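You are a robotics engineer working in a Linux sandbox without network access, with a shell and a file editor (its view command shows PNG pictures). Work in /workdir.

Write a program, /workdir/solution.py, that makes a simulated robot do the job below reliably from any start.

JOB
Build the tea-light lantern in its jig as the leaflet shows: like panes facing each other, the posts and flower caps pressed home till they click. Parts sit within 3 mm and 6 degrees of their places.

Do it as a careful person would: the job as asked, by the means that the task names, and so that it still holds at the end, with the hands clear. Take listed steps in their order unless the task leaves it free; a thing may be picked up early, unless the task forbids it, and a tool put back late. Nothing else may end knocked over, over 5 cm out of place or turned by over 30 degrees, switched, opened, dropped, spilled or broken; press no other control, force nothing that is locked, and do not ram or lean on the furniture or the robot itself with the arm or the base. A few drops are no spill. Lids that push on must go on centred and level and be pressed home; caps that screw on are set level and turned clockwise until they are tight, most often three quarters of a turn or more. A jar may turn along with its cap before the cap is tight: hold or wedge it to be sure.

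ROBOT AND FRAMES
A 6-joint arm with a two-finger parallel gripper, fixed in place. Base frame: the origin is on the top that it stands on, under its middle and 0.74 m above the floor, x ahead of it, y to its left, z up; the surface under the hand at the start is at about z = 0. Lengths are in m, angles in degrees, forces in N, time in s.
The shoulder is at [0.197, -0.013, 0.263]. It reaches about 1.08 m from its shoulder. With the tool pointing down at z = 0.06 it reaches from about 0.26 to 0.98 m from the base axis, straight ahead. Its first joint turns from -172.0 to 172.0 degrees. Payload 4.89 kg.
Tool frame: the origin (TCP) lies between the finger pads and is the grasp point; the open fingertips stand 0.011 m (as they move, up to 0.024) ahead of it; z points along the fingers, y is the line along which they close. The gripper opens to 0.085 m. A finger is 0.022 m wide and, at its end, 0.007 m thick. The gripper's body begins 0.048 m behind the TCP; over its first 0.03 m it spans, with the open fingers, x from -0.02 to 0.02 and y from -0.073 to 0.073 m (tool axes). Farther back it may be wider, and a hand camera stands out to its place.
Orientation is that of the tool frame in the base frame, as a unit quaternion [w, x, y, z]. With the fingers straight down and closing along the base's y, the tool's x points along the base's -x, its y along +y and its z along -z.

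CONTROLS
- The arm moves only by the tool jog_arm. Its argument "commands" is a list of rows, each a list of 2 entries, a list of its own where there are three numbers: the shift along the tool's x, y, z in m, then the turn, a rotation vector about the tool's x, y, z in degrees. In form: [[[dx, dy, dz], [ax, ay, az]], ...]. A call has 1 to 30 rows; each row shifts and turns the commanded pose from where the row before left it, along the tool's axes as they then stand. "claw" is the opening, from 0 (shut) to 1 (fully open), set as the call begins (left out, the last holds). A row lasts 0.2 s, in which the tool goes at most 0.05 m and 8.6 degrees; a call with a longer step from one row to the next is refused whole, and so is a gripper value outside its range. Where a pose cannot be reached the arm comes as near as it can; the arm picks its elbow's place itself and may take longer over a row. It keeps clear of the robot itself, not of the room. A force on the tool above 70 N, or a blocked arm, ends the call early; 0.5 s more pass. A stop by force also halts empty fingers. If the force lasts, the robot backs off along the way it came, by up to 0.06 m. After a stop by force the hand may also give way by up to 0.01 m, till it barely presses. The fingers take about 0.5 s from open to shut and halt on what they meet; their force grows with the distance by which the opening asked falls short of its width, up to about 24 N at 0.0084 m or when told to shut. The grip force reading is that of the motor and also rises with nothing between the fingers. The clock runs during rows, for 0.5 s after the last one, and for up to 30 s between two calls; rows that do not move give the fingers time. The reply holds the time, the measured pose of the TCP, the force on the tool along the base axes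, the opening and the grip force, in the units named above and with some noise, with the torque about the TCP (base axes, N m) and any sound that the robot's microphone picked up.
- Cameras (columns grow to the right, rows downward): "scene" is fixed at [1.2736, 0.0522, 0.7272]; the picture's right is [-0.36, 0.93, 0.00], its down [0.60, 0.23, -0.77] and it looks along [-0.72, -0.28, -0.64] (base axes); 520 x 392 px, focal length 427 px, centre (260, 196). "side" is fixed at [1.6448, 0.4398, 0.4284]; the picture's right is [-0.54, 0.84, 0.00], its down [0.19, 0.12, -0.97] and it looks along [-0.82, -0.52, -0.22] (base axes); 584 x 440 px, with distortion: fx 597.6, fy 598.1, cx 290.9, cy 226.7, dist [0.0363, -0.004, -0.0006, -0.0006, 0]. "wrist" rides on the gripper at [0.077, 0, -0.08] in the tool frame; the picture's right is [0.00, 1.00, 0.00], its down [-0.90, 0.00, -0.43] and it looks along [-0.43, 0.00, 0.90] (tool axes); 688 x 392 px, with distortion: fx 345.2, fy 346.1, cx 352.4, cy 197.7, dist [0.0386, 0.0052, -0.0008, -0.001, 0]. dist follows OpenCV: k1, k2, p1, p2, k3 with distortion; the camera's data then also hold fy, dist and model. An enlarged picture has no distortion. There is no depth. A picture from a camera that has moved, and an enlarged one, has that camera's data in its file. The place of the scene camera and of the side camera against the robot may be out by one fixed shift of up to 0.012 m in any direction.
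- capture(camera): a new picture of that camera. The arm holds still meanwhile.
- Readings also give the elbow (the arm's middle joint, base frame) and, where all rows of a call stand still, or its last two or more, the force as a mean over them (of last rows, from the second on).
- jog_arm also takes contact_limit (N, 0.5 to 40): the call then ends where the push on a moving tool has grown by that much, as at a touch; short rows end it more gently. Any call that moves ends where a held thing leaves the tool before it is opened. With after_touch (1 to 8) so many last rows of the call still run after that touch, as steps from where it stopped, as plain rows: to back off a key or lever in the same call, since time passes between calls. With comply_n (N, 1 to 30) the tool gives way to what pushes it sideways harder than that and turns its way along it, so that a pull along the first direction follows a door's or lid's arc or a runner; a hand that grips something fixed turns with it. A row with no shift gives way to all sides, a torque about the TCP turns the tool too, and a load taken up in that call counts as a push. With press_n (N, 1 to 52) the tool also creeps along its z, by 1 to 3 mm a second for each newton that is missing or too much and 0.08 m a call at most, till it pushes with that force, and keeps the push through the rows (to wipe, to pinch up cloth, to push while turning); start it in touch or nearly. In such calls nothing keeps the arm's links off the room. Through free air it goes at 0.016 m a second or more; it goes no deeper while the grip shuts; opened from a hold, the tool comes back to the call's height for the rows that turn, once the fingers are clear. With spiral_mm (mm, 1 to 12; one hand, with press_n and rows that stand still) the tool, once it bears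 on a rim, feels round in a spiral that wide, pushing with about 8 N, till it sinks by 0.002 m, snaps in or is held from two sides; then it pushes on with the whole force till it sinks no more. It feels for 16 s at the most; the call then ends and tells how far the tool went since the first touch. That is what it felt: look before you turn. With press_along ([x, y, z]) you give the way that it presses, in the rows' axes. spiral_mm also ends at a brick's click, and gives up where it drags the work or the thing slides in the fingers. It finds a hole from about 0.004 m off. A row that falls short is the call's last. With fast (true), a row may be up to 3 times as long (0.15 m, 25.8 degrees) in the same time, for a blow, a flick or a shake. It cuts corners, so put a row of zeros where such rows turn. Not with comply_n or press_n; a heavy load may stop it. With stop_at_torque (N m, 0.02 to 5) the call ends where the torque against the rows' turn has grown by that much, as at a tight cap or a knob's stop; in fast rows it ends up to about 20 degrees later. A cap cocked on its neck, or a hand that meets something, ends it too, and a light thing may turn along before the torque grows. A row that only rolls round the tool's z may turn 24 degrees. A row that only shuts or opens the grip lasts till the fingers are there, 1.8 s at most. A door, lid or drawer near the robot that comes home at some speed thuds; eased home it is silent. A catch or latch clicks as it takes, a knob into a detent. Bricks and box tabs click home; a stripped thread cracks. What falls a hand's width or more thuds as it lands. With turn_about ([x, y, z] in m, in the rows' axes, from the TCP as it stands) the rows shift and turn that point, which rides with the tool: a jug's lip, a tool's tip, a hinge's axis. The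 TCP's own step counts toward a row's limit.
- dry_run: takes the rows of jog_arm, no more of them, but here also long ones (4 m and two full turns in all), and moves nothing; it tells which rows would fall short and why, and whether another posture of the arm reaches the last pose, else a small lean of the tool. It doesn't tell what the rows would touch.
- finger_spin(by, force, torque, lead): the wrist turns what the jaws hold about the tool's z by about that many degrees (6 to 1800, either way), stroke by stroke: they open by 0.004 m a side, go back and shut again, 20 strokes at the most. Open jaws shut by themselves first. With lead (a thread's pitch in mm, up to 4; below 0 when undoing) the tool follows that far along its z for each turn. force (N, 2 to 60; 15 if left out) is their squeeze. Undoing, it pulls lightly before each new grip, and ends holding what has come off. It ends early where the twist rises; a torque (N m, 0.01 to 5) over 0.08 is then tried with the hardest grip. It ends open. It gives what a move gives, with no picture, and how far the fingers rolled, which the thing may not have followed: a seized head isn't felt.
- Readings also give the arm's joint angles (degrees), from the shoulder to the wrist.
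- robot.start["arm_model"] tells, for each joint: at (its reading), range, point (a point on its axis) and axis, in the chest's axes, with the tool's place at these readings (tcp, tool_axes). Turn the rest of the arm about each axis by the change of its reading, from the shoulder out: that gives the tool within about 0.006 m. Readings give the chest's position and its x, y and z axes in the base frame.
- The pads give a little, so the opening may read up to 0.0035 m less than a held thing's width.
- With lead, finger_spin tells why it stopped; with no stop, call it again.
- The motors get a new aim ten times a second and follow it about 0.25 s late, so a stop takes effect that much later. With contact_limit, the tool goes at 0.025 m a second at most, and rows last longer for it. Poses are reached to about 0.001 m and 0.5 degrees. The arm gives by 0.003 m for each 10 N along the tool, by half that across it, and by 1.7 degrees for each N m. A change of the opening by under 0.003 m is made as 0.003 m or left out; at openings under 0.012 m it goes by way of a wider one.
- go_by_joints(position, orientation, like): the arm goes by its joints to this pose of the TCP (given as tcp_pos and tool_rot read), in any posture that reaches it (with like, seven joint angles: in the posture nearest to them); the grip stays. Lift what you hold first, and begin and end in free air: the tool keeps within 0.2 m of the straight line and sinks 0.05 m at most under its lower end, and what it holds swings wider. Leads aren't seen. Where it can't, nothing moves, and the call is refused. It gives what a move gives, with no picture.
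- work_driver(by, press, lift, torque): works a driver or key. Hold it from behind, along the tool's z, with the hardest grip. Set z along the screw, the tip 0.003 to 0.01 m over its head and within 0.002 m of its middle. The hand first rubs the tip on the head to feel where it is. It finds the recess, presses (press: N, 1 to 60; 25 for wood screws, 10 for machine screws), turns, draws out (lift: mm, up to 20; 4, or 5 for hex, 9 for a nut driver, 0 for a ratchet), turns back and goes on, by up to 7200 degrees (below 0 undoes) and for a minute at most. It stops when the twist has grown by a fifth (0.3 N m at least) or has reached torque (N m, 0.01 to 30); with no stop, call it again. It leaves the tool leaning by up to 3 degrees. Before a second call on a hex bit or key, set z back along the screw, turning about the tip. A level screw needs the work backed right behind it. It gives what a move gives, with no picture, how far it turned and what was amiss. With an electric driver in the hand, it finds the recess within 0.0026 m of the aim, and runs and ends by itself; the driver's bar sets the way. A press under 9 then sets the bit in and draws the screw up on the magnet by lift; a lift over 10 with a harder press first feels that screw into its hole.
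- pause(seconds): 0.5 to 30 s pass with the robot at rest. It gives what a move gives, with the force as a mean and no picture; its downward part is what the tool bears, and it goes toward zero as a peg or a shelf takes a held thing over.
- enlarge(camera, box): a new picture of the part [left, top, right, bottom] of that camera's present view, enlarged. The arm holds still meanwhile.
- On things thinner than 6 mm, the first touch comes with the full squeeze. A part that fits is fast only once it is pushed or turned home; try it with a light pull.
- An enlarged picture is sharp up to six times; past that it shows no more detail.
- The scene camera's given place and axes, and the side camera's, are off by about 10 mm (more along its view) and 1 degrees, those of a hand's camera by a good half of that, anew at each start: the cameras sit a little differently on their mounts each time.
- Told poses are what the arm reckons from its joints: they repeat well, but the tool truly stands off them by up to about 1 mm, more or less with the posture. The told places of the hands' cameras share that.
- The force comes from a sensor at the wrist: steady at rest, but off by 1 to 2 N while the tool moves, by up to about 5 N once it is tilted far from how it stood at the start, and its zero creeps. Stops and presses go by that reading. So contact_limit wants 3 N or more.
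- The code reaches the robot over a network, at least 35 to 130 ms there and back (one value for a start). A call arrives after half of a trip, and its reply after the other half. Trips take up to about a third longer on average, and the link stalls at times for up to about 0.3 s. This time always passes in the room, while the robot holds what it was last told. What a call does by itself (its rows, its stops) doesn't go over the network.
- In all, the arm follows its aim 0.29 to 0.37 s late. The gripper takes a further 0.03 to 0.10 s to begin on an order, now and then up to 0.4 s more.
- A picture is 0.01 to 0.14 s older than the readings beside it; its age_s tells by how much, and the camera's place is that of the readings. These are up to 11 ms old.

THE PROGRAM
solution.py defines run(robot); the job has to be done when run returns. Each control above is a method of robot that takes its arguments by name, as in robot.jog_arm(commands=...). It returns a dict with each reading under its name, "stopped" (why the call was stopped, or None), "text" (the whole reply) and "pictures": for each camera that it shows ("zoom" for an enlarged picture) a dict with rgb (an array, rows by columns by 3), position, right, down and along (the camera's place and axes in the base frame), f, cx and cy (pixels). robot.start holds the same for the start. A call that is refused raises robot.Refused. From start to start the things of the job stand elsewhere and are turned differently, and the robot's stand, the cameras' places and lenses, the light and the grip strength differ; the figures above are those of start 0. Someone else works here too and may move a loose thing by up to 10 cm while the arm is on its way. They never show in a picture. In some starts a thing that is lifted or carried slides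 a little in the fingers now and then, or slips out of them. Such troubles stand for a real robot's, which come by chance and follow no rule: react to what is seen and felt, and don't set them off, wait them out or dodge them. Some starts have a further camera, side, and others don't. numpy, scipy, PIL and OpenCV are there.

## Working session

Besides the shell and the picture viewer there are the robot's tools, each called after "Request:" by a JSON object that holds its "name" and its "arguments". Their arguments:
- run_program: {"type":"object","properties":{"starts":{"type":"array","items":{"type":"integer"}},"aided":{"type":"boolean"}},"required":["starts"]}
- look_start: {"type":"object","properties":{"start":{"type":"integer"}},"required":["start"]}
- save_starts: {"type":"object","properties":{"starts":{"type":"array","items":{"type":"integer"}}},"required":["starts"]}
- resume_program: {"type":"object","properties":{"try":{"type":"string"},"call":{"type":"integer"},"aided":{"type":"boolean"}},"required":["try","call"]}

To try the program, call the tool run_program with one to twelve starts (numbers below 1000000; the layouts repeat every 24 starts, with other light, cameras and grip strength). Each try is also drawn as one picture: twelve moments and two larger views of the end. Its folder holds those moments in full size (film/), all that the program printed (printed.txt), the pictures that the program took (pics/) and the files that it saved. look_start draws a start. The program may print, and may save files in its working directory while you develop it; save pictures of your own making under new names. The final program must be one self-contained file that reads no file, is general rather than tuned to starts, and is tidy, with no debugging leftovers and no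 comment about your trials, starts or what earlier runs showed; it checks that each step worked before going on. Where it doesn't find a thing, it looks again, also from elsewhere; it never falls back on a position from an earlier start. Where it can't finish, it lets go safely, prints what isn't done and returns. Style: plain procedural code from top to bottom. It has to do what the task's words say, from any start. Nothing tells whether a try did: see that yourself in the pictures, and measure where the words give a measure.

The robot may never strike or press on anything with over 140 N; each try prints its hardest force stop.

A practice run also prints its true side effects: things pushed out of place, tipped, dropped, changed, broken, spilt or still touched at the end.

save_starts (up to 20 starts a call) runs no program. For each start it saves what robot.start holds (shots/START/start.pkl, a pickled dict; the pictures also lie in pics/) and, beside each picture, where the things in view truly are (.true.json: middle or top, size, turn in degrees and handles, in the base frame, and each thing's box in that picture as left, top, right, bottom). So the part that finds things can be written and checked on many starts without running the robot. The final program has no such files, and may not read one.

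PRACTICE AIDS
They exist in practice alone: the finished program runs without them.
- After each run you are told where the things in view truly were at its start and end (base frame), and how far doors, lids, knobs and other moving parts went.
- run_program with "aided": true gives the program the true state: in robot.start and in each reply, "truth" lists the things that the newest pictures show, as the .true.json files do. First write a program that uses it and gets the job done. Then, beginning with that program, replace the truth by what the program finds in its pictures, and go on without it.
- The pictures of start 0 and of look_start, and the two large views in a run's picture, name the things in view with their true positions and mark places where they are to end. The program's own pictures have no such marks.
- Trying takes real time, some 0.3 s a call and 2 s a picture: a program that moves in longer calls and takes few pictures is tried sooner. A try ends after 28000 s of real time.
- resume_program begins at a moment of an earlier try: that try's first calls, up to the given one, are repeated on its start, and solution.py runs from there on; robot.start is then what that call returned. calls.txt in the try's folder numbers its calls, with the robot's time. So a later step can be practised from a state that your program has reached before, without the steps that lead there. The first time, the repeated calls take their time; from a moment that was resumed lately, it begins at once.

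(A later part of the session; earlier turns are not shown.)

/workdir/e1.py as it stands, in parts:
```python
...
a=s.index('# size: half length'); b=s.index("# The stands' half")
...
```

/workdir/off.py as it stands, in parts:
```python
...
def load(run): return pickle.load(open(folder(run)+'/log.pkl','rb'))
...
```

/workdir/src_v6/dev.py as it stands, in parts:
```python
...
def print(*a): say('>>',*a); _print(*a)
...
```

```bash
cd /workdir && cat src/50_look.py
```

```text
# ---------------------------------------------------------------- looking for things

def wanted():
    """The things that still stand about; the post stand, which others resemble, comes after those."""
    return ["leaflet"] + [kind for kind in reversed(PARTS) if len(waiting[kind])]


def rivals(name):
    """The poses of the jig and of the other stands that were seen from close by, if this is a stand."""
    others = [other for other in STANDS if other != name and other in seen_in and other in known]
    return [known[other] for other in ["foot"] + others] if name in STANDS else []


def guess(name):
    """Take a thing's rough place from a new picture of the scene camera."""
    if "scene" not in now:
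        now["scene"] = view_of(now["robot"].capture(camera="scene")["pictures"]["scene"])
    region = ((0.45, 0), 0.9) if name == "foot" else (known["foot"][:2, 3], 0.32 if name == "leaflet" else 0.64)
    T, score = search(now["scene"], *look_of(name), *region, rivals(name))
    if score > 0.5:
        known[name] = T
    return score > 0.5


def viewpoint(target, distance, heading, tilt=0.0):
    T = hand((0, 0, 0), heading, tilt)
    return shifted(T, target - carry(T, LENS_AT + distance * LENS_AXES[:, 2]))


def go_and_look(target, distance, earlier=()):
    """Point the wrist camera down at a point, from well beside the places of any earlier views. Tells if it could."""
    def choice(heading, tilt):
        T = viewpoint(target, distance, heading, tilt)
        sameness = sum(max(0, 1 - gap(T @ pose(LENS_AT), lens(view)) / (0.55 * distance)) for view in earlier)
        return cost(T, balls, boxes) + abs(tilt + 10) / 40 + 8 * sameness, T

    balls, boxes = hand_balls(FULL_OPENING, now["load"]), obstacles()
    goal = easiest_goal([choice(*angles) for angles in grid(range(0, 360, 20), (-20, -10, 0, 15, 30, 45))], balls)
    if goal is not None:
        travel(goal, None if now["load"] else FULL_OPENING)
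        now.pop("scene", None)
    return goal is not None


def look_at(name, target, distance):
    """Look down on a point for a thing, and note the other things that show well. Tells if it was found."""
    if not go_and_look(target, distance):
        return False
    view = snap()
    for other in dict.fromkeys([name] + wanted()):
        look, period = look_of(other)
        if other != name and other in known and visible(view, look, known[other]) < 0.9:
            continue
        region = (known[other][:2, 3], 0.14) if other in known else (target, 0.5)
        T, score = search(view, look, period, *region, rivals(other))
        if score > (0.6 if other == name else 0.68) and visible(view, look, T) > (0.75 if other == name else 0.9):
            known[other], seen_in[other] = T, view
            if other in PARTS:
                known[other] = fit([view], edges_of(other), T, (10, 10, 0, 0, 0, 6 * bool(period)))[0]
    return seen_in.get(name) is view


def locate(name):
    """Find a thing with the wrist camera: where it is believed to be, else where the scene camera
    shows it, else from places all over the table."""
    distance, centre = (0.55, (0, 0.06, 0.12)) if name == "leaflet" else (0.38, (0, 0, 0.03))
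    for _ in range(2):
        if name in known or guess(name):
            if look_at(name, carry(known[name], centre), distance):
                return
            del known[name]
    for radius, bearing in grid([0.5, 0.8], [0, -35, -70, 35]):
        if look_at(name, radius * spin(bearing)[:3, 0], 0.5) and look_at(name, carry(known[name], centre), distance):
            return
        known.pop(name, None)
    raise Trouble(f"the {name} was not found")


def calibrate():
    """Find the foot's exact pose and how the wrist camera sits on its mount. Tells if it could."""
    foot, views = known["foot"], []
    out = np.degrees(np.arctan2(foot[1, 3], foot[0, 3]))
    for heading, aside, distance in ((90, 0, 0.28), (90, 0, 0.17), (0, -0.1, 0.27), (0, 0.1, 0.27), (0, 0, 0.17),
                                     (-90, 0, 0.17), (-90, 0, 0.28)):
        T = viewpoint(carry(foot, FOOT_TOP * UP) + aside * spin(out)[:3, 1], distance, out + heading)
        if cost(T, hand_balls(FULL_OPENING), obstacles()) < 3:
            travel(T)
            views.append(snap(carry(foot, CORNERS + FOOT_TOP * UP), 0.025))
    if not views:
        return False
    foot, share, mount = fit(views, lantern_edges(), foot, (35, 35, 0, 0, 0, 5) + (20, 20, 20, 5, 5, 5))
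    if share >= 0.55:
        known["foot"], now["mount"] = foot, mount
    return share >= 0.55


def look_round():
    """Find what has not been seen from close by, so that the hand can keep clear of it."""
    for name in wanted():
        if name not in seen_in:
            locate(name)


def survey():
    """Find the jig, measure the camera against it, and find everything else."""
    off_the_mast = pose(AXIS) @ spin(max(0, -95 - posture(now["at"])[0])) @ pose(-AXIS) @ now["at"]
    move(*arc(now["at"], raised(off_the_mast, max(0, 0.34 - now["at"][2, 3])), 0))
    for _ in range(3):
        try:
            if guess("foot"):
                for name in wanted():
                    guess(name)
            locate("foot")
            if calibrate():
                seen_in.clear()
                look_round()
                known["foot"] = facing_leaflet(known["foot"])
                return
        except (Trouble, now["robot"].Refused) as trouble:
            print(f"The survey: {trouble}.")
    raise Trouble("the things on the table could not all be found")


def best_stray(part, views, near, hints):
    """How well, from 0 to 1, a part that has got away shows near a point or at some likely poses, and its pose."""
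    def vacant(points):
        apart = np.all(np.linalg.norm(points[:, None] - others, axis=2) > 0.015, 1)
        return apart & (distances(points, boxes).min(0) > -0.003)

    boxes, middle, found = obstacles(), middle_of(part), [(0.0, np.eye(4))]
    others = np.reshape([carry(T, middle) for kind, T in parts_in_place() if kind == part["kind"]], (-1, 3))
    for attitudes, look, edges, spans, turns in lies_of(part):
        look, edges = [(colours, points - middle) for colours, points in look], placed(pose(-middle), edges)
        attitudes = pose(turn=np.array(attitudes))
        likely = [T @ pose(middle) for T in hints
                  if (T[2, 2] > 0.7) == (attitudes[0, 2, 2] > 0.7) or len(attitudes) > 1]
        for T in search_in_space(views, look, attitudes, near, vacant) + likely:
            for turn in turns:
                T, share, _ = fit(views, edges, T @ pose(turn=(0, turn, 0)), spans)
                if vacant(T[None, :3, 3])[0]:
                    found.append((share * likeness_in_all(views, look, T[None])[0], T @ pose(-middle)))
    return max(found, key=lambda entry: entry[0])


def right_way_up(part, views, T):
    """A pane's outline is the same upside down, but its picture is not."""
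    def shade(z):
        points = carry(T @ FACE, grid(np.linspace(-0.012, 0.012, 9), z + np.linspace(-0.004, 0.004, 3), [0]))
        return np.mean([cv2.remap(view["rgb"], np.float32(project(view, points)[None]), None, cv2.INTER_LINEAR)[0]
                        @ part["outline"][0, 15:] for view in views])

    if part["kind"] == "pane" and T[2, 2] < 0.7 and shade(0.008) + shade(0.016) < shade(-0.008) + shade(-0.016):
        return T @ pose(2 * middle_of(part), (0, 180, 0))
    return T


def find_stray(part):
    """Search for a part that has got away: back along its trail, then all over the table. What shows
    from afar is measured from close by."""
    source, lost = now["trail"][0], now["trail"][-1]
    spots = list(np.linspace(lost, source, 1 + int(np.linalg.norm((lost - source)[:2]) / 0.2 + 0.6)) * [1, 1, 0])
    across, boxes = np.arange(-0.6, 0.7, 0.2), obstacles()
    for spot in sorted(known["foot"][:3, 3] + grid(across, across, [0]), key=lambda spot: np.linalg.norm(spot - lost)):
        if np.linalg.norm(spot - spots, axis=1).min() > 0.12 and distances([spot + 0.21 * UP], boxes).min() > 0.05:
            spots.append(spot)
    corners = grid([-1, 1], [-1, 1], [0]) * (0.015 + max(part["size"][0], part["size"][3] / 2))
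    for near in spots[:20]:
        near, hints = near + 0.02 * UP, [now["source"], known["foot"] @ part["seat"]]
        for distance, needed in ((0.38, 0.2), (0.25, 0.36)):
            views = []
            while len(views) < 3 and go_and_look(near, distance, views):
                views.append(snap(near + corners if distance < 0.3 else None))
            score, T = best_stray(part, views, near, hints) if views else (0.0, None)
            if score < needed:
                break
            near, hints = carry(T, middle_of(part)), hints + [T]
        else:
            return right_way_up(part, views, T)
    raise Trouble("it was not found again")
```

View /workdir/runs/048_start125/film.png

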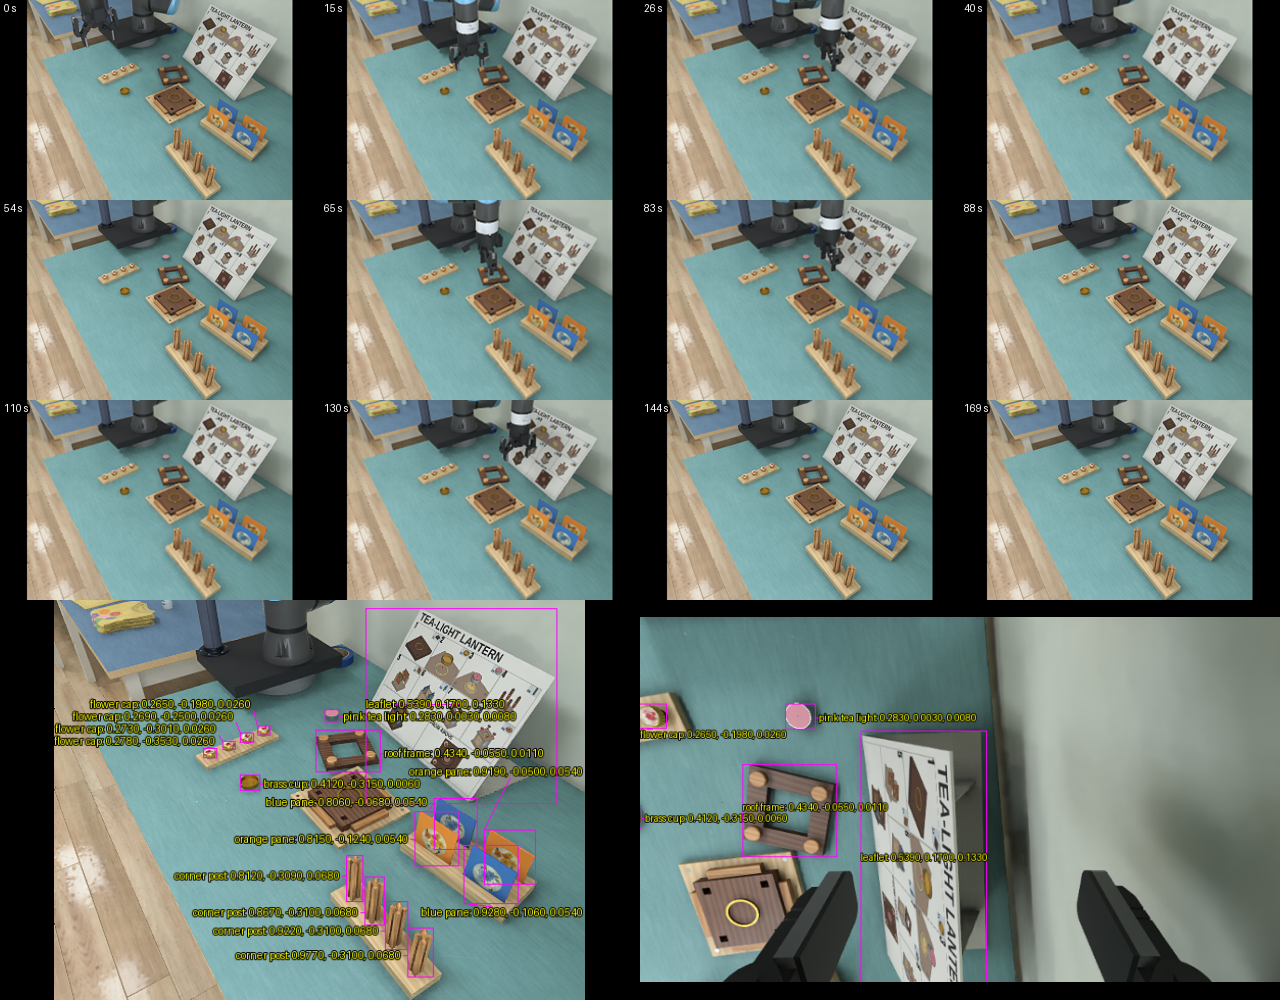

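```bash
cd /workdir && ls runs/048_start125 runs/048_start125/film runs/048_start125/pics | head -120; cat src/30_models.py
```

```text
runs/048_start125:
calls.txt
film
film.png
pics
printed.txt
solution.py

runs/048_start125/film:
00_0s.png
01_15s.png
02_26s.png
03_40s.png
04_54s.png
05_65s.png
06_83s.png
07_88s.png
08_110s.png
09_130s.png
10_144s.png
11_169s.png

runs/048_start125/pics:
000_scene.json
000_scene.png
000_side.json
000_side.png
000_wrist.json
000_wrist.png
002_scene.json
002_scene.png
004_wrist.json
004_wrist.png
007_zoom.json
007_zoom.png
009_zoom.json
009_zoom.png
012_zoom.json
012_zoom.png
014_zoom.json
014_zoom.png
017_zoom.json
017_zoom.png
019_zoom.json
019_zoom.png
022_zoom.json
022_zoom.png
025_wrist.json
025_wrist.png
026_scene.json
026_scene.png
028_wrist.json
028_wrist.png
030_wrist.json
030_wrist.png
033_wrist.json
033_wrist.png
035_wrist.json
035_wrist.png
038_wrist.json
038_wrist.png
042_scene.json
042_scene.png
045_wrist.json
045_wrist.png
048_zoom.json
048_zoom.png
050_zoom.json
050_zoom.png
053_zoom.json
053_zoom.png
055_zoom.json
055_zoom.png
058_zoom.json
058_zoom.png
060_zoom.json
060_zoom.png
063_zoom.json
063_zoom.png
065_wrist.json
065_wrist.png
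067_scene.json
067_scene.png
069_wrist.json
069_wrist.png
071_wrist.json
071_wrist.png
074_wrist.json
074_wrist.png
076_wrist.json
076_wrist.png
079_wrist.json
079_wrist.png
083_scene.json
083_scene.png
085_wrist.json
085_wrist.png
088_zoom.json
088_zoom.png
090_zoom.json
090_zoom.png
092_zoom.json
092_zoom.png
095_zoom.json
095_zoom.png
097_zoom.json
097_zoom.png
099_zoom.json
099_zoom.png
102_zoom.json
102_zoom.png
104_wrist.json
104_wrist.png
105_scene.json
105_scene.png
107_wrist.json
107_wrist.png
109_wrist.json
109_wrist.png
112_wrist.json


# ---------------------------------------------------------------- the parts
# A part's frame lies in the middle of its underside, a post's at its shoulder. The frames of the
# foot, the stands and the leaflet lie on the table, the leaflet's under its lower edge.

FOOT_TOP, PITCH, POST_HEIGHT, PEG_TIP = 0.027, 0.048, 0.098, 0.107
CORNERS = PITCH * np.array([[1, 1, 0], [-1, 1, 0], [-1, -1, 0], [1, -1, 0]])
SHEET, FACE = pose(turn=(63.2, 0, 0)), pose((0, 0, 0.048), (90, 0, 0))

RING_EDGES = np.vstack([circle(0.0312 * UP, 0.0229, -YELLOW), circle(0.0312 * UP, 0.0271, YELLOW)])
SOCKET_EDGES = oblong(FOOT_TOP * UP, 0.0061, 0.0061, -BRIGHT, 5)
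CUP_EDGES = np.vstack([circle(0.011 * UP, 0.0225, YELLOW, 48), circle(0.011 * UP, 0.0207, -BRIGHT, 32)])
CUP_BOTTOM_EDGES = np.vstack([circle(0 * UP, 0.02105, BRIGHT, 40), circle(0.0013 * UP, 0.0219, YELLOW, 40)])
LIGHT_EDGES = circle(0.016 * UP, 0.0183, PINK, 48)
LIGHT_BOTTOM_EDGES = circle(0.0005 * UP, 0.0187, ANY, 48)
CAP_EDGES = circle(0.0065 * UP, 0.01255, (0, -0.5, 1), 40)
CAP_BOTTOM_EDGES = circle(0 * UP, 0.0153, YELLOW, 40)
RIB_EDGES = all_round(np.vstack([
    edge((0.009, 0.0045, POST_HEIGHT), (0.009, 0.0085, POST_HEIGHT), (1, 0, 0), ANY, 3, UP),
    edge((0.004, 0.0045, POST_HEIGHT), (0.004, 0.0085, POST_HEIGHT), (-1, 0, 0), BRIGHT, 4, UP)]))
POST_EDGES = np.vstack([RIB_EDGES, all_round(np.vstack([
    edge((0.009, 0.009, 0.003), (0.009, 0.009, 0.09), (0, 1, 0), ANY, 8, (1, 0, 0)),
    edge((0.009, 0.0022, 0.003), (0.009, 0.0022, 0.088), (0, -1, 0), BRIGHT, 6, (1, 0, 0)),
    edge((0.009, 0.0022, 0.094), (0.009, 0.004, POST_HEIGHT), (0, -1, 0), BRIGHT, 4, (1, 0, 0)),
    edge((0.009, 0.0066, 0), (0.009, 0.0082, 0), -UP, ANY, 8, (1, 0, 0))]))])
TENON_EDGES = all_round(np.vstack([
    edge((0.006, 0.006, -0.011), (0.006, 0.006, -0.002), (0, 1, 0), ANY, 5, (1, 0, 0)),
    edge((0.006, 0, -0.012), (0.006, 0.005, -0.012), -UP, ANY, 5, (1, 0, 0))]))
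TIP_EDGES = all_round(np.vstack([
    edge((0.0045, 0, 0), (0.0045, 0.0016, 0), -UP, BRIGHT, 4, (1, 0, 0)),
    edge((0.0058, 0, 0), (0.0058, 0.0016, 0), -UP, -BRIGHT, 3, (1, 0, 0)),
    edge((0.009, 0.003, 0), (0.009, 0.0082, 0), -UP, ANY, 8, (1, 0, 0)),
    edge((0.006, 0, -0.0111), (0.006, 0.0015, -0.0111), -UP, ANY, 3, (1, 0, 0)),
    edge((0.009, 0.009, 0.001), (0.009, 0.009, 0.008), (0, 1, 0), ANY, 6, (1, 0, 0)),
    edge((0.009, 0.0021, 0.002), (0.009, 0.0021, 0.008), (0, -1, 0), BRIGHT, 6, (1, 0, 0))]))
ROOF_EDGES = np.vstack([
    oblong(0.012 * UP, 0.066, 0.066, ANY, 10, SIDE_HIDDEN), oblong(0 * UP, 0.066, 0.066, ANY, 10, SIDE_SEEN),
    oblong(0.012 * UP, 0.036, 0.036, ANY, 10, SIDE_SEEN), oblong(0 * UP, 0.036, 0.036, ANY, 10, SIDE_HIDDEN),
    *(circle(corner + 0.0195 * UP, 0.0128, BRIGHT, 20) for corner in CORNERS)])

# size: half length, half width, bottom and top.  turn: after how many degrees it fits again.
# width: between the pads.  sides: where along its y it may be held.  low: the fingertips' height on it.
# inset: how far up the pads its middle lies.  hover, lift: what clears it, and what clears its neighbours.
# entry: how high over its seat it begins to go in.  short: how far over its seat it may be let go.
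# play: how far off its seat it may look at the end.  press: the height of its top, if it has to click.
# waiting, held, seated: how far it may be off in each state, along (mm) and about its own axes.
PARTS = {
    "cup": dict(
        edges=CUP_EDGES, size=(0.0225, 0.0225, 0, 0.011), turn=15, width=0.045, sides=[0],
        low=0.003, inset=0.005, hover=0.033, lift=0.04, entry=0.0042, short=0.003, play=0.0025, press=None,
        waiting=(8, 8, 0, 0, 0, 0), held=(2, 1, 6, 5, 15, 0), seated=(8, 8, 0, 0, 0, 0)),
    "tea light": dict(
        edges=LIGHT_EDGES, size=(0.019, 0.019, 0, 0.016), turn=15, width=0.038, sides=[0],
        low=0.005, inset=0.005, hover=0.036, lift=0.04, entry=0.009, short=0.007, play=0.0028, press=None,
        waiting=(8, 8, 0, 0, 0, 0), held=(2, 1, 6, 5, 15, 0), seated=(8, 8, 0, 0, 0, 0)),
    "post": dict(
        edges=POST_EDGES, size=(0.009, 0.009, -0.012, PEG_TIP), turn=90, width=0.018, sides=[0],
        low=0.061, inset=0.02, hover=0.071, lift=0.13, entry=0.012, short=0.004, play=0.002, press=PEG_TIP,
        waiting=(6, 6, 0, 0, 0, 5), held=(0.5, 0.9, 45, 0.4, 7, 1), seated=(8, 8, 0, 0, 0, 0)),
    "pane": dict(
        size=(0.0425, 0.0015, 0, 0.096), turn=180, width=0.003, sides=[0],
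        low=0.06, inset=0.02, hover=0.061, lift=0.11, entry=PEG_TIP, short=0.012, play=0.002, press=None,
        waiting=(6, 6, 0, 2.5, 0, 5), held=(0.5, 0.5, 40, 0.3, 0.5, 0.5), seated=(0, 8, 0, 0, 0, 1.5)),
    "roof frame": dict(
        edges=ROOF_EDGES, size=(0.066, 0.066, 0, 0.012), turn=90, width=0.03, sides=[-0.051, 0.051],
        low=0.002, inset=0.005, hover=0.035, lift=0.04, entry=0.009, short=0.004, play=0.0018, press=None,
        waiting=(6, 6, 0, 0, 0, 4), held=(2, 1, 6, 5, 3, 0.5), seated=(8, 8, 0, 0, 0, 0)),
    "cap": dict(
        edges=CAP_EDGES, size=(0.016, 0.016, 0, 0.006), turn=15, width=0.031, sides=[0],
        low=-0.005, inset=0.005, hover=0.036, lift=0.03, entry=0.005, short=0.008, play=0.002, press=0.006,
        waiting=(6, 6, 0, 0, 0, 0), held=(0.3, 0.5, 8, 15, 5, 0), seated=(8, 8, 0, 0, 0, 0))}

# The jig's plate, its fences and the foot in it, as boxes.
JIG = [(0.093, 0.093, 0, 0.009), (0.081, 0.045, 0, 0.021), (0.045, 0.081, 0, 0.021), (0.067, 0.067, 0, FOOT_TOP)]

# The stands' half length, half width and height, and the places of the parts in them.
STANDS = {"post": (0.11, 0.03, 0.020), "pane": (0.115, 0.052, 0.026), "cap": (0.105, 0.03, 0.016)}
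SLOTS = {"post": grid(0.055 * np.arange(-1.5, 2), [0], [0.020]),
         "pane": grid([-0.0575, 0.0575], [-0.0285, 0.0285], [0.006]),
         "cap": grid(0.052 * np.arange(-1.5, 2), [0], [0.023])}

# The jig is screwed to a table in a corner. From the jig, facing the leaflet: the wall behind, the
# wall to the right, and the strip at the back where odds and ends stand, as boxes.
SURROUNDINGS = [((0, 1.45, 0), (3, 1, -1, 3)), ((1.78, 0, 0), (1, 3, -1, 3)), ((0, 0.4, 0), (0.8, 0.07, 0, 0.2))]


def pane_edges(colour):
    """The edges of a pane seen end on: in its stand, in the fingers, and between the posts."""
    top = all_round(edge((0, 0.0015, 0.096), (0.04, 0.0015, 0.096), (0, 1, 0), colour, 7), 180)
    sides, whole_sides = (
        all_round(edge((0.0425, 0.0015, z), (0.0425, 0.0015, 0.094), (0, 1, 0), colour, count, (1, 0, 0)), 180)
        for z, count in ((0.025, 8), (0.002, 12)))
    *end, bottom = (edge((-0.0425, -0.0006, z), (-0.0425, 0.0006, z), (-1, 0, 0), shade, 10, (facing, 0, 0))
                    for z, shade, facing in ((0.096, ANY, -1), (0.096, colour, 1), (0, colour, -1)))
    held = np.vstack([top, whole_sides, *end, bottom])
    return dict(edges=np.vstack([top, sides, *end, placed(spin(180), np.vstack(end))]),
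                held_edges=held[held[:, 0] < 0], seated_edges=top,
                outline=box_outline(0.048 * UP, (0.0425, 0.0015, 0.048), colour))


def part_at(kind, seat, **details):
    return dict(PARTS[kind], kind=kind, seat=seat, **details)


# The leaflet's steps, with each part's seat in the foot's frame.
STEPS = ([part_at("cup", pose(FOOT_TOP * UP)), part_at("tea light", pose((FOOT_TOP + 0.002) * UP))]
         + [part_at("post", pose(corner + FOOT_TOP * UP)) for corner in CORNERS]
         + [part_at("pane", spin(yaw) @ pose((0, PITCH, FOOT_TOP)), colour=name, **pane_edges(colour))
            for name, colour, yaws in (("orange", ORANGE, (0, 180)), ("blue", BLUE, (90, 270))) for yaw in yaws]
         + [part_at("roof frame", pose((FOOT_TOP + POST_HEIGHT) * UP))]
         + [part_at("cap", pose(corner + (FOOT_TOP + POST_HEIGHT + 0.016) * UP)) for corner in CORNERS])


def middle_of(part):
    return np.mean(part["size"][2:]) * UP


def look_of(name):
    """The look of a thing or of its stand, and after how many degrees it looks the same again."""
    if name == "foot":
        return [("dark", np.vstack([disc(0.014, FOOT_TOP), outline(0.035, 0.035, FOOT_TOP)])),
                ("dark", outline(0.062, 0.062, FOOT_TOP)), ("wood", outline(0.087, 0.087, 0.009)),
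                ("table", outline(0.106, 0.106, 0.004))], 90
    if name == "leaflet":
        return [("white", carry(SHEET, grid([0, -0.2, -0.1, 0.1, 0.2], [0.004, 0.01], [0]))),
                ("white", carry(SHEET, grid(np.linspace(-0.2, 0.2, 9), np.linspace(0.01, 0.29, 7), [0]))),
                ("white", carry(SHEET, grid([-0.204, 0.204], np.linspace(0.01, 0.29, 9), [0]))),
                ("table wood", grid(np.linspace(-0.2, 0.2, 11), [-0.012], [0])),
                ("table", grid([-0.225, 0.225], [0, 0.02], [0]))], 360
    if name == "cup":
        return [("brass gleam", disc(0.019, 0.008)), ("table wood", ring(0.029, 0.006))], 0
    if name == "tea light":
        return [("pink", disc(0.0155, 0.016)), ("table wood", ring(0.028, 0.010))], 0
    if name == "roof frame":
        return [("table", np.vstack([0.012 * UP, outline(0.027, 0.027, 0.008)])), ("dark", outline(0.04, 0.04, 0.012)),
                ("dark", outline(0.063, 0.063, 0.012)), ("wood post", copies(disc(0.009, 0.021), CORNERS)),
                ("table", outline(0.075, 0.075, 0.006))], 90
    half_x, half_y, top = STANDS[name]
    colours, points = {"post": ("post dark", grid([-0.005, 0.005], [-0.005, 0.005], [0.035, 0.065, 0.09])),
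                       "pane": ("orange blue", grid([-0.038, 0.038], [0], [0.03, 0.05, 0.07, 0.09])),
                       "cap": ("white red pink", disc(0.009, 0.006))}[name]
    overhang = colours if name == "pane" else ""
    return [("wood " + colours, np.vstack([top * UP, outline(half_x - 0.012, half_y - 0.012, top)])),
            (colours, copies(points, waiting[name])),
            ("wood " + overhang, outline(half_x - 0.004, half_y - 0.004, top)),
            ("table " + overhang, outline(half_x + 0.010, half_y + 0.010, top / 2))], 360


def lies_of(part):
    """The ways that a part may lie after a fall: its attitudes, its look, its edges and their spans,
    and the turns about its y that leave it looking much the same."""
    kind, upright, overturned, spans = part["kind"], [(0, 0, 0)], [(180, 0, 0)], (4, 4, 4, 12, 12, 0)
    if kind == "cup":
        return [(attitudes, [("brass gleam", disc(0.019, 0.005)), ("brass gleam", ring(0.02, z)),
                             ("not brass gleam", ring(0.026, 0.002 + 0.6 * z))], edges, spans, [0])
                for attitudes, z, edges in ((upright, 0.011, CUP_EDGES), (overturned, 0, CUP_BOTTOM_EDGES))]
    if kind == "tea light":
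        return [(attitudes, [(colours, disc(0.016, z)), ("not " + colours, ring(0.021, z))], edges, spans, [0])
                for attitudes, colours, z, edges in ((upright, "pink", 0.016, LIGHT_EDGES),
                                                     (overturned, "white robot", 0, LIGHT_BOTTOM_EDGES))]
    if kind == "roof frame":
        around = [("not dark", outline(0.027, 0.027, 0.008)), ("not dark", outline(0.073, 0.073, 0.006))]
        return [(upright, look_of(kind)[0][1:4] + around, ROOF_EDGES, (4, 4, 5, 5, 5, 4), [0])]
    if kind == "cap":
        flower = [("white red pink", disc(0.0105, 0.0065)), ("red pink", disc(0.004, 0.0065)),
                  ("not white red pink", ring(0.0145, 0.004))]
        hollow = [("brass gleam", disc(0.01, 0.004)), ("brass gleam orange", ring(0.0135, 0.001)),
                  ("not brass gleam orange", ring(0.018, 0.001))]
        return [(upright, flower, CAP_EDGES, (3, 3, 3, 20, 20, 0), [0]),
                (overturned, hollow, CAP_BOTTOM_EDGES, (3, 3, 3, 20, 20, 0), [0])]
    if kind == "post":
        along = grid([0], [0], np.linspace(0.003, 0.095, 8))
        dull, lit = ([(inside + " dark", grid([0], [0], np.linspace(-0.009, 0.103, 15))),
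                      (inside, copies(grid([-0.0065, 0.0065], [-0.0065, 0.0065], [0]), along)),
                      (outside, copies(ring(0.017, 0, 4), along)), (outside, grid([0], [0], [-0.017, 0.112]))]
                     for inside, outside in (("post", "not post"), ("post wood", "not post wood dark")))
        edges, spans, lying = np.vstack([POST_EDGES, TENON_EDGES]), (3, 3, 6, 4, 4, 30), [(0, 90, 0)]
        return [(upright, dull, edges, spans, [0, 0]), (lying, dull, edges, spans, [0, 180, 180]),
                (lying, lit, edges, spans, [0, 180, 180])]
    colour = part["colour"]
    return [(upright + [(0, 90, 0), (90, 0, 0)], [(colour, carry(FACE, outline(0.039, 0.0445, 0))),
                                                  ("not " + colour, carry(FACE, outline(0.048, 0.0535, 0))),
                                                  ("not " + colour, carry(FACE, ring(0.023, 0)))],
             part["outline"], (5, 5, 5, 6, 6, 6), [0, 90, 90])]


def edges_of(name):
    """The edges of a loose thing or of its stand."""
    if name not in STANDS:
        return PARTS[name]["edges"]
    half_x, half_y, top = STANDS[name]
    return np.vstack([oblong(top * UP, half_x, half_y, WARM, 12, SIDE_HIDDEN),
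                      oblong(0 * UP, half_x, half_y, WARM, 12, SIDE_SEEN)])


def lantern_edges():
    """The edges that show the foot's pose at the present stage."""
    kinds = [part["kind"] for part in built]
    if "roof frame" in kinds:
        return placed(built[kinds.index("roof frame")]["seat"], ROOF_EDGES)
    return np.vstack([RING_EDGES] + [placed(pose(corner + FOOT_TOP * UP), RIB_EDGES) if k < kinds.count("post")
                                     else placed(pose(corner), SOCKET_EDGES) for k, corner in enumerate(CORNERS)])
```

```bash
cd /workdir && cat src/60_job.py; cat src/dev.py; cat mk.sh
```

```text
# ---------------------------------------------------------------- holding a part
# A hold is a part together with the tool's pose in its frame.

TILTS = (0, -10, 10, -20, 20, -30, 30, -40, 40)


def holds(part, tilts=TILTS, rests=(np.eye(4),), bother=0, over=None, **changes):
    """The holds at these tilts of the tool on a part that rests in one of these poses, the best first.
    With over, the part is not set in but put down, turned over by that angle. A tilted finger
    holds a flat part with its lower corner."""
    part, result = dict(part, over=over, **changes), []
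    tip = fingertip(part["width"])
    for tilt, side in grid(tilts, part["sides"]):
        corner = np.clip(tilt / 3000, -0.006, 0.006) * (part["inset"] < 0.01)
        T = hand((0, side, 0), 0, tilt) @ pose((-corner, 0, part["inset"] - tip))
        T = raised(T, part["low"] - carry(T, grid([-0.011, 0.011], [0], [tip]))[:, 2].min())
        result += [dict(part, tilt=tilt, rest=rest, grip=inverse(rest) @ T,
                        bother=bother + abs(tilt - tilts[0]) / 8 + k / 2) for k, rest in enumerate(rests)]
    return result


def stray_holds(part):
    """The holds on a part that may lie anyhow. The last of them only move it to where the first can be taken."""
    def lying(height, places, yaws=(0,)):
        return [spin(yaw) @ pose((-z, 0, height), (0, 90, 0)) for z in places for yaw in yaws]

    def on_face(places, yaws):
        return [T @ spin(90) for T in lying(0.0015, places, yaws)]

    kind, slanted, overturned = part["kind"], (-45, -55, -35), [pose(part["size"][3] * UP, (0, 180, 0))]
    if kind in ("cup", "tea light", "cap"):
        high = part["size"][3] - 0.005
        return (holds(part, low=max(part["low"], 0.0015)) + holds(part, bother=2, low=high)
                + holds(part, (-65,), overturned, 0, 120, low=0.001) + holds(part, TILTS, overturned, 10, 0, low=high))
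    if kind == "post":
        low = dict(low=0.002, inset=0.009, hover=0.06, lift=0.04)
        best = holds(part, slanted, lying(0.009, (0.07, 0.085, 0.055)), 0, 90, **low)
        anywhere = lying(0.009, (0.05, 0.03, 0.07, 0.01, 0.09), (0, 180))
        return holds(part) + best + holds(part, (0, -25), anywhere, 10, 0, then=best[0], **low)
    if kind == "pane":
        aslant = dict(held_edges=part["outline"], short=0.042, lift=0.04)
        flat = dict(aslant, width=0.085, low=0.0, inset=0.005, held=(0.9, 3, 10, 10, 0.5, 0.5))
        best = (holds(part, slanted + (-25, -62), on_face([0.08], [0]), **flat)
                + holds(part, (35, 25), on_face([0.08], [180]), 3, **flat)
                + holds(part, slanted, lying(0.0425, [0.08]), low=0.055, held=(3, 0.5, 10, 0.3, 10, 0.5), **aslant))
        on_edge = lying(0.0425, (0.048, 0.025, 0.071), (0, 180)) + overturned + [np.eye(4)]
        others = (holds(part, (0, -25), on_face((0.048, 0.075, 0.02), (0, 180)), 14, 0, then=best[0], **flat)
                  + holds(part, TILTS, on_edge, 14, 0, then=best[0], low=0.062, **aslant))
        return holds(part) + best + others
    return holds(part)


def opening_for(hold):
    return min(FULL_OPENING, hold["width"] + 0.014)


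def ways_in(hold, held):
    """Each way round that a held part can be set in: its cost, and the seat turned that way."""
    balls, boxes = hand_balls(opening_for(hold)), obstacles()
    turned = [hold["seat"] @ spin(yaw) for yaw in range(0, 360, hold["turn"])]
    return [(cost(raised(known["foot"] @ T @ inverse(held), hold["short"]), balls, boxes), T) for T in turned]


def choose_hold(options, places):
    """The easiest of these holds on any of the parts at these poses, and that pose turned to suit it.
    What has been tried on this part already is not readily tried again."""
    choices = []
    for hold in options:
        bother, balls = hold["bother"], hand_balls(opening_for(hold))
        if bother >= min((choice[0] for choice in choices), default=np.inf):
            continue
        if hold["over"] is None:
            bother += min(12, *(choice[0] / 4 for choice in ways_in(hold, inverse(hold["grip"]))))
        for place in places:
            boxes = obstacles(but=place)
            for T in (place @ spin(yaw) for yaw in range(0, 360, hold["turn"])):
                if T[2, :3] @ hold["rest"][2, :3] > 0.5:
                    grasp = T @ hold["grip"]
                    repeats = sum(gap(grasp, old) < 0.012 and angle_between(grasp, old) < 25 for old in now["tried"])
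                    effort = cost_from_above(grasp, balls, boxes) + strain(raised(grasp, hold["lift"]))
                    choices.append((bother + 4 * repeats + effort, hold, T))
    hold, T = easiest(choices)
    now["tried"].append(T @ hold["grip"])
    return hold, T


def backed_off(T, distance):
    """A tool pose moved up in the plane of its pads."""
    return shifted(T, distance * (UP - T[2, 1] * T[:3, 1]))


def approach(hold, place):
    """Go over a part, and measure it if it stands upright. Gives its pose, and whether it is there."""
    travel(backed_off(place @ hold["grip"], hold["hover"]), opening_for(hold))
    if place[2, 2] < 0.995:
        return place, True
    found, share, _ = measure(hold["edges"], place, hold["waiting"])
    return pose((*found[:2, 3], place[2, 3]), np.degrees(np.arctan2(found[1, 0], found[0, 0])) * UP), share > 0.35


def take(hold, place):
    """Lower the fingers round a part, grip it and lift it clear."""
    grasp, by_edges = place @ hold["grip"], hold["width"] > 0.08
    now.update(aim=now["at"], clicked=False)
    move(backed_off(grasp, hold["hover"] - 0.015))
    if move(raised(grasp, -0.004 * by_edges), step=0.005, contact_limit=5):
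        height = (now["at"] - grasp)[2, 3]
        if height > 0.002:
            raise Trouble("the fingers met something on their way down")
        grasp = raised(grasp, height + 0.002 * (not by_edges))
        move(grasp)
    move(rest=1, opening=hold["width"] - 0.012 if by_edges else 0)
    if abs(now["width"] - hold["width"]) > min(0.004, hold["width"] / 2):
        raise Trouble("the fingers did not close on it")
    now["load"] = hold, inverse(grasp) @ place
    move(raised(grasp, 0.025), step=0.01)
    move(raised(grasp, hold["lift"]), step=0.03)


def release():
    hold, now["load"] = now["load"][0], None
    move(rest=1, opening=opening_for(hold))
    move(now["at"] @ pose(-0.02 * UP), within_reach(raised(now["at"] @ pose(-0.02 * UP), hold["hover"] - 0.02)))


def put_down():
    """Set the held part down on a free spot near the jig, where it is easy to take again."""
    (hold, held), boxes, choices = now["load"], obstacles(), []
    balls, over = hand_balls(opening_for(hold), now["load"]), hold["over"] or 0
    height = -lowest(hand((0, 0, 0), 0, hold["tilt"] + over), balls)
    for radius, bearing, heading in grid([0.19, 0.27], range(0, 360, 15), range(0, 360, 30)):
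        spot = carry(known["foot"], radius * spin(bearing)[:3, 0])
        T = hand(spot + (height + 0.005) * UP, heading, hold["tilt"] + over)
        later = cost_from_above(T @ held @ hold.get("then", hold)["grip"], hand_balls(opening_for(hold)), boxes)
        crowding = 100 * max(0, 0.12 - distances([spot], boxes)[1:].min())
        choices.append((cost_from_above(T, balls, boxes) + later + crowding, raised(T, 0.015)))
    goal = easiest_goal(choices, balls)
    if goal is None:
        raise Trouble("there is no place to put it down")
    travel(goal)
    move(raised(goal, -0.015 if over > 90 else -0.023), step=0.004, contact_limit=3)
    now["source"] = now["at"] @ held
    release()


def let_go():
    """Put down what is held, or else open the fingers a little and rise clear."""
    if now["load"]:
        put_down()
    move(rest=1, opening=now["width"] + 0.012)
    move(within_reach(raised(now["at"], np.clip(0.2 - now["at"][2, 3], 0.02, 0.07))))


# ---------------------------------------------------------------- the steps

def colour_at(place):
    pixels = project(seen_in["pane"], carry(place, grid(np.linspace(-0.04, 0.04, 9), [0], [0.093])))
    columns, rows = np.rint(pixels[in_picture(seen_in["pane"], pixels)]).astype(int).T
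    return max(("orange", "blue"), key=lambda colour: colour_maps(seen_in["pane"])[colour][rows, columns].sum())


def fetch(part):
    """Take the handiest of the waiting parts. From here on it has a trail, by which it can be found again."""
    kind = part["kind"]
    for _ in range(3):
        locate(kind)
        places = known[kind] @ pose(waiting[kind])
        hold, place = choose_hold(holds(part), [T for T in places if kind != "pane" or colour_at(T) == part["colour"]])
        found, there = approach(hold, place)
        if there:
            break
    waiting[kind] = waiting[kind][[gap(T, place) > 0.001 for T in places]]
    now.update(source=found, trail=[place[:3, 3]])
    if not there:
        raise Trouble("it is not where it was seen")
    take(hold, found)


def retrieve(part):
    """Find a part that has got away and take it again, unless it turns out to sit on its seat."""
    place, seat = find_stray(part), known["foot"] @ part["seat"]
    now.update(source=place, trail=[place[:3, 3]])
    if gap(place, seat) > part["play"] or place[2, 2] < 0.997:
        hold, place = choose_hold(stray_holds(part), [place])
        found, there = approach(hold, place)
        if not there:
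            raise Trouble("it is not where it was seen")
        take(hold, found)


def measure_load(edges, spans):
    """Measure how the part sits in the fingers, where it may have slid or swung. A round part rights
    itself on its seat, so only its place counts."""
    hold, held = now["load"]
    pivot = pose(carry(inverse(held), (fingertip(hold["width"]) - hold["inset"]) * UP))
    believed = now["at"] @ held @ pivot
    found, share, _ = measure(placed(inverse(pivot), edges), believed, spans)
    if hold["turn"] < 90:
        found[:3, :3] = believed[:3, :3]
    if share > 0.3:
        now["load"] = hold, inverse(now["at"]) @ found @ inverse(pivot)


def measure_lantern():
    """Follow the foot through the play that it has in its jig."""
    foot, share, _ = measure(lantern_edges(), known["foot"], (2, 2, 0, 0, 0, 1))
    if share > 0.3 and gap(foot, known["foot"]) < 0.003:
        known["foot"] = foot


def set_in():
    """Bring the held part over its seat and lower it in, feeling for the way if it lands on an edge."""
    hold = now["load"][0]
    seat, = easiest(ways_in(*now["load"]))

    def tool_at(height):
        return raised(known["foot"] @ seat @ inverse(now["load"][1]), height)

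    def height():
        return (inverse(known["foot"] @ seat) @ now["at"] @ now["load"][1])[2, 3]

    for swing in (0, 3.5, 3.5, 3.5):
        travel(tool_at(hold["entry"] + max(0.032, hold["hover"] - 0.015)))
        measure_load(hold.get("held_edges", hold["edges"]), np.maximum(hold["held"], (0, 0, 0, 0, swing, 0)))
        if hold["kind"] == "post":
            measure_load(TIP_EDGES, (0, 0, 0, 0.4, 3.5, 0))
        if now["at"][2, 2] < -0.85:
            measure_lantern()
        now["aim"] = now["at"]
        move(tool_at(hold["entry"] + 0.008), rest=3)
        now["aim"] = now["at"]
        move(tool_at(hold["entry"] + 0.003), tool_at(max(-0.002, hold["short"] - 0.015)), step=0.005, contact_limit=5)
        for feel in ({}, {}, {"spiral_mm": 2.5}):
            if hold["kind"] != "pane" and height() > hold["short"]:
                move(rest=4, press_n=8, press_along=(-now["at"][2, :3]).tolist(), **feel)
        if height() < hold["short"]:
            return release()
        move(raised(now["at"], hold["entry"] + 0.02 - height()), step=0.01)
    raise Trouble("it would not go in")


def is_seated(part):
    """Look from above whether a part sits on its seat; one that is yet to click stands a little proud."""
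    hold, place = choose_hold(holds(part), [raised(known["foot"] @ part["seat"], part["short"])])
    place = raised(place, (0.001 if part["press"] else 0) - part["short"])
    travel(raised(place @ hold["grip"], hold["hover"]), opening_for(hold))
    found, share, view = measure(part.get("seated_edges", part["edges"]), place, part["seated"])
    colour = likeness(view, lies_of(part)[0][1][:1], found[None])[0]
    return share > 0.35 and colour > 0.2 and gap(found, place) < part["play"]


def press_home(part):
    """Press on a part with the shut fingers until it clicks."""
    place = known["foot"] @ part["seat"]
    top = carry(place, (part["press"] + fingertip(0)) * UP)
    balls, boxes = hand_balls(0), obstacles()
    heading = np.degrees(np.arctan2(-now["at"][0, 1], now["at"][1, 1]))
    T, = easiest((cost(T, balls, boxes), T) for T in (hand(top, heading + turn) for turn in range(0, 360, 30)))
    travel(raised(T, 0.01), 0)
    now["aim"] = now["at"]
    if move(raised(T, 0.005), raised(T, -0.004), step=0.004, contact_limit=4):
        for force in (20, 28, 36):
            move(rest=3, press_n=force)
            if now["clicked"]:
                break
    move(raised(now["at"], 0.04))
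    if not now["clicked"]:
        raise Trouble("it did not click home")


def bring_to_seat(part):
    """Get a part onto its seat, from where it waits or from where it has got to."""
    if not now["trail"]:
        fetch(part)
    elif not is_seated(part):
        retrieve(part)
    if now["load"] and now["load"][0]["over"] is not None:
        raise Trouble("it has to be put down and taken anew")
    if now["load"]:
        set_in()
        if not is_seated(part):
            raise Trouble("it does not sit right")


def install(part):
    """Do one step of the leaflet, trying again from wherever a failed try leaves the part."""
    troubles = []
    now.update(trail=[], tried=[])
    for _ in range(15):
        try:
            if troubles:
                look_round()
                let_go()
            bring_to_seat(part)
            if part["press"]:
                press_home(part)
            built.append(part)
            return
        except (Trouble, now["robot"].Refused) as trouble:
            print(f"The {part['kind']}: {trouble}.")
            troubles.append(str(trouble))
            if troubles[-4:] == [str(trouble)] * 4:
                break
    raise Trouble(f"the {part['kind']} could not be set in")


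def run(robot):
    for table in (now, known, seen_in, waiting, built):
        table.clear()
    now.update(robot=robot, load=None, mount=np.eye(4))
    read(robot.start)
    now["aim"] = now["at"]
    waiting.update({kind: SLOTS.get(kind, np.zeros((1, 3))) for kind in PARTS})
    try:
        survey()
        for part in STEPS:
            install(part)
        move(within_reach(raised(now["at"], 0.1)))
        print("The lantern is built.")
    except (Trouble, robot.Refused) as trouble:
        print(f"Stopped, as {trouble}. Not done: {', '.join(part['kind'] for part in STEPS[len(built):])}.")
    try:
        let_go()
    except (Trouble, robot.Refused):
        if now["load"]:
            move(raised(now["at"], -now["at"][2, 3]), step=0.005, contact_limit=3)
            release()


# ================= dev only
import pickle, time as _time, traceback
LOG=[]; _T0=_time.process_time()
def ps(T): return f"{(T[:3,3]*1000).round(1).tolist()} {turn_of(T).round(1).tolist()}"
_read=read
def read(reply):
    now['reply']=reply
    if reply.get('heard') or (reply['stopped'] and 'changed by' not in reply['stopped']): say('  !',reply.get('heard'),(reply['stopped'] or '')[:60],reply['tcp_pos'])
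    if 'left the tool' in str(reply['stopped']) or reply.get('heard') not in (None,'snap'):
        now['robot'].pause(seconds=1); say('  DROP from',(now['source'][:3,3]*1000).round().tolist() if 'source' in now else '')
        for cam in ('wrist','scene'):
            r=now['robot'].capture(camera=cam); LOG.append(dict(tag='drop '+cam,c=view_of(r['pictures'][cam],now['at'] if cam=='wrist' else None),mount=now['mount'],at=now['at'],load=now['load'],known=dict(known),waiting=dict(waiting),built=list(built),truth=r.get('truth'),t=reply['time_s']))
            say('   ',[(t['centre'],t['tilt']) for t in r.get('truth') or [] if now['kind'].split()[0] in t['name']])
    k=[k for k in reply if 'reach' in k]
    if k: say('  !',k)
    return _read(reply)
def say(*a): LOG.append(dict(tag='say',text=' '.join(map(str,a)))); OUT.append(f"{now.get('reply',{}).get('time_s',0):5.0f} "+' '.join(map(str,a)))
OUT=[]
import sys as _sys
def caller(k=2):
    f=_sys._getframe(k); o=[]
    while f and len(o)<2:
        if f.f_code.co_name not in('measure','snap','<genexpr>','<lambda>'): o.append(f.f_code.co_name)
        f=f.f_back
    return o[0]
_snap=snap
def snap(around=None,margin=.008):
    v=_snap(around,margin); LOG.append(dict(tag=caller()+' '+now.get('kind',''),step=now.get('k'),c=dict(v),mount=now['mount'],at=now['at'],load=now['load'],known=dict(known),waiting=dict(waiting),built=list(built),truth=now['reply'].get('truth'),t=now['reply']['time_s'])); return v
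_measure=measure
def measure(model,T,free,*a,**k):
    F,s,*rest=_measure(model,T,free,*a,**k); LOG[-1].update(model=model,T=T,free=free,found=F,share=s); n=sum('c' in e for e in LOG)-1; tr=''
    if caller()=='approach' and LOG[-1]['truth']: tr=versus(F)
    say(f'  #{n}',caller(),ps(inverse(T)@F),f'{s:.2f}',tr); return (F,s,*rest)
def nearest(T):
    sz=PARTS[now['kind']]['size']; c=(sz[2]+sz[3])/2*UP if now['kind']!='roof frame' else .0105*UP
    L=[t for t in now['reply'].get('truth') or [] if now['kind'].split()[0] in t['name'] and 'stand' not in t['name'] and 'rack' not in t['name']]
    return (min(L,key=lambda t:np.linalg.norm(t['centre']-carry(T,c))) if L else None),c
def versus(T):
    t,c=nearest(T)
    return f"| true-est {((carry(inverse(T),t['centre'])-c)*1000).round(1).tolist()} t{t['tilt']}" if t else ''
_measure_load=measure_load
def measure_load(*a):
    _measure_load(*a); OUT[-1]+=versus(now['at']@now['load'][1])
_search=search
def search(view,look,period,near,radius,taken):
    T,s=_search(view,look,period,near,radius,taken); fl=_sys._getframe(1).f_locals; name=fl.get('other',fl.get('name')); now.setdefault('sr',[]).append(f"{name[:4]} {s:.2f}"+(f" d{gap(T,known[name])*1000:.0f}" if name in known else '')); return T,s
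_look_at=look_at
def look_at(*a,**k):
    if now.get('sr'): say('  guess',', '.join(now.pop('sr')))
    v=_look_at(*a,**k); say(f"  #{sum('c' in e for e in LOG)-1} look",', '.join(now.pop('sr',[]))); return v
_move=move
def move(*p,**k):
    r=_move(*p,**k)
    if ('contact_limit' in k or 'press_n' in k) and caller()!='take' or r:
        h=''
        if now['load'] and 'seat' in now: d=inverse(known['foot']@now['seat'])@now['at']@now['load'][1]; h=(d[:3,3]*1000).round(1).tolist()
        say('  ',caller(),'spiral' if 'spiral_mm' in k else k.get('press_n','touch'),r,h,round(now['at'][2,3]*1000,1),now['reply']['ft_force'])
    return r
_choose=choose_hold
def choose_hold(*a):
    h,T=_choose(*a); G=T@h['grip']; p=posture(G)
    if caller()!='is_seated': say('  NOTE grip' if caller()=='retrieve' else '  grip',(T[:2,3]*1000).round(),'tilt',h['tilt'],'low',h['low'],'roll',round(p[1]),'stretch',round(p[2],3),'room',(np.sort(room(G,hand_balls(opening_for(h)),obstacles(but=T)))[:3]*1000).round())
    return h,T
_best=best_stray
def best_stray(part,views,near,hints):
    s,T=_best(part,views,near,hints); say(f"  NOTE #{sum('c' in e for e in LOG)-1} stray {len(views)} views",(near[:2]*1000).round().tolist(),f'{s:.2f}',(carry(T,middle_of(part))*1000).round().tolist(),'t',round(np.degrees(np.arccos(np.clip(T[2,2],-1,1)))),versus(T))
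    [e for e in LOG if 'c' in e][-1].update(stray=T,near=near,hints=hints,nviews=len(views),k=len(built))
    for v in views: v.pop('maps',None)
    return s,T
DROPS={}; ONLY=None
_travel=travel
def travel(goal,opening=None):
    k=now.get('k')
    if now['load'] and k in DROPS:
        f=DROPS.pop(k); rng=np.random.default_rng(k+int(abs(now['at'][0,3])*1e4)); way=way_to(goal,hand_balls(now['width'],now['load']))
        way=[T for T in way if T[2,3]>max(U[2,3] for U in way)-.03]; way=way[:max(1,int(len(way)*f))]; way.append(within_reach(way[-1]@pose(turn=rng.normal(size=3)*7)))
        move(*way,rest=2); h=now['load'][0]; now['load']=None; move(rest=1,opening=h['width']+.01); now['robot'].pause(seconds=1.5); raise Trouble('DEV drop')
    return _travel(goal,opening)
_install=install
def install(part):
    now['k']=[p is part for p in STEPS].index(True)
    if ONLY and now['k'] not in ONLY: return
    now['kind']=part['kind']; now['seat']=part['seat']; say(part['kind'],part.get('colour','')); return _install(part)
_calibrate=calibrate
def calibrate():
    r=_calibrate(); say('calibrated',r,ps(known['foot']),ps(now['mount'])); return r
_print=print
def print(*a): say('>>',*a); _print(*a)
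_run=run
def run(robot):
    try: _run(robot)
    except Exception: _print(traceback.format_exc()[-900:]); say(traceback.format_exc())
    finally:
        pickle.dump([e for e in LOG if 'c' in e],open('log.pkl','wb')); open('out.txt','w').write('\n'.join(OUT)+f'\ncpu {_time.process_time()-_T0:.0f}\n')
FLIPS={}; LOOKONLY=False
_fetch=fetch
def fetch(part):
    if now['k'] not in FLIPS: return _fetch(part)
    over=FLIPS.pop(now['k']); kind=part['kind']; locate(kind)
    hold,place=choose_hold(holds(part,(-65,) if over>100 else (-45,),(np.eye(4),),0,over,low=.001),[known[kind]])
    found,there=approach(hold,place); waiting[kind]=waiting[kind][:0]; now.update(source=found,trail=[place[:3,3]])
    take(hold,found); put_down(); now['tried']=[]; now['source']=found
    if LOOKONLY:
        let_go(); near=now['trail'][-1]*[1,1,0]+.02*UP
        for d in (.38,.25):
            views=[]
            while len(views)<3 and go_and_look(near,d,views):
                views.append(snap(near+grid([-1,1],[-1,1],[0])*.05 if d<.3 else None))
            [e for e in LOG if 'c' in e][-1].update(near=near,nviews=len(views),hints=[found],k=now['k'])
            t=[t for t in now['reply']['truth'] if kind.split()[0] in t['name']]; say('NOTE flipped',sum('c' in e for e in LOG)-1,[(t['centre'],t['tilt']) for t in t])
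            if t: near=np.array(t[0]['centre'])
        raise StopIteration
    raise Trouble('DEV flip')
_install2=install
def install(part):
    try: _install2(part)
    except StopIteration: pass
cd /workdir; cat src/[0-9]*.py src/dev.py > solution.py; echo "$1" >> solution.py; python3 -m py_compile solution.py
```

```bash
cd /workdir && bash mk.sh "ONLY=[99]"; python3 - <<'E'
import cv2,numpy as np,json
fs=['026_scene','025_wrist','028_wrist','030_wrist','033_wrist','035_wrist','038_wrist','045_wrist']
ims=[]
for f in fs:
    im=cv2.imread(f'runs/048_start125/pics/{f}.png'); im=cv2.resize(im,(600,342)); cv2.putText(im,f,(5,20),0,.7,(0,0,255),2); ims.append(im)
    print(f,np.round(json.load(open(f'runs/048_start125/pics/{f}.json'))['position'],3))
cv2.imwrite('pics/a.png',np.vstack([np.hstack(ims[i:i+2]) for i in range(0,8,2)]))
E
```

```text
026_scene [ 1.2   -0.624  0.711]
025_wrist [0.368 0.211 0.65 ]
028_wrist [0.371 0.211 0.65 ]
030_wrist [0.4   0.087 0.482]
033_wrist [0.358 0.19  0.65 ]
035_wrist [ 0.388 -0.155  0.482]
038_wrist [ 0.238 -0.354  0.481]
045_wrist [ 0.535 -0.064  0.397]
```

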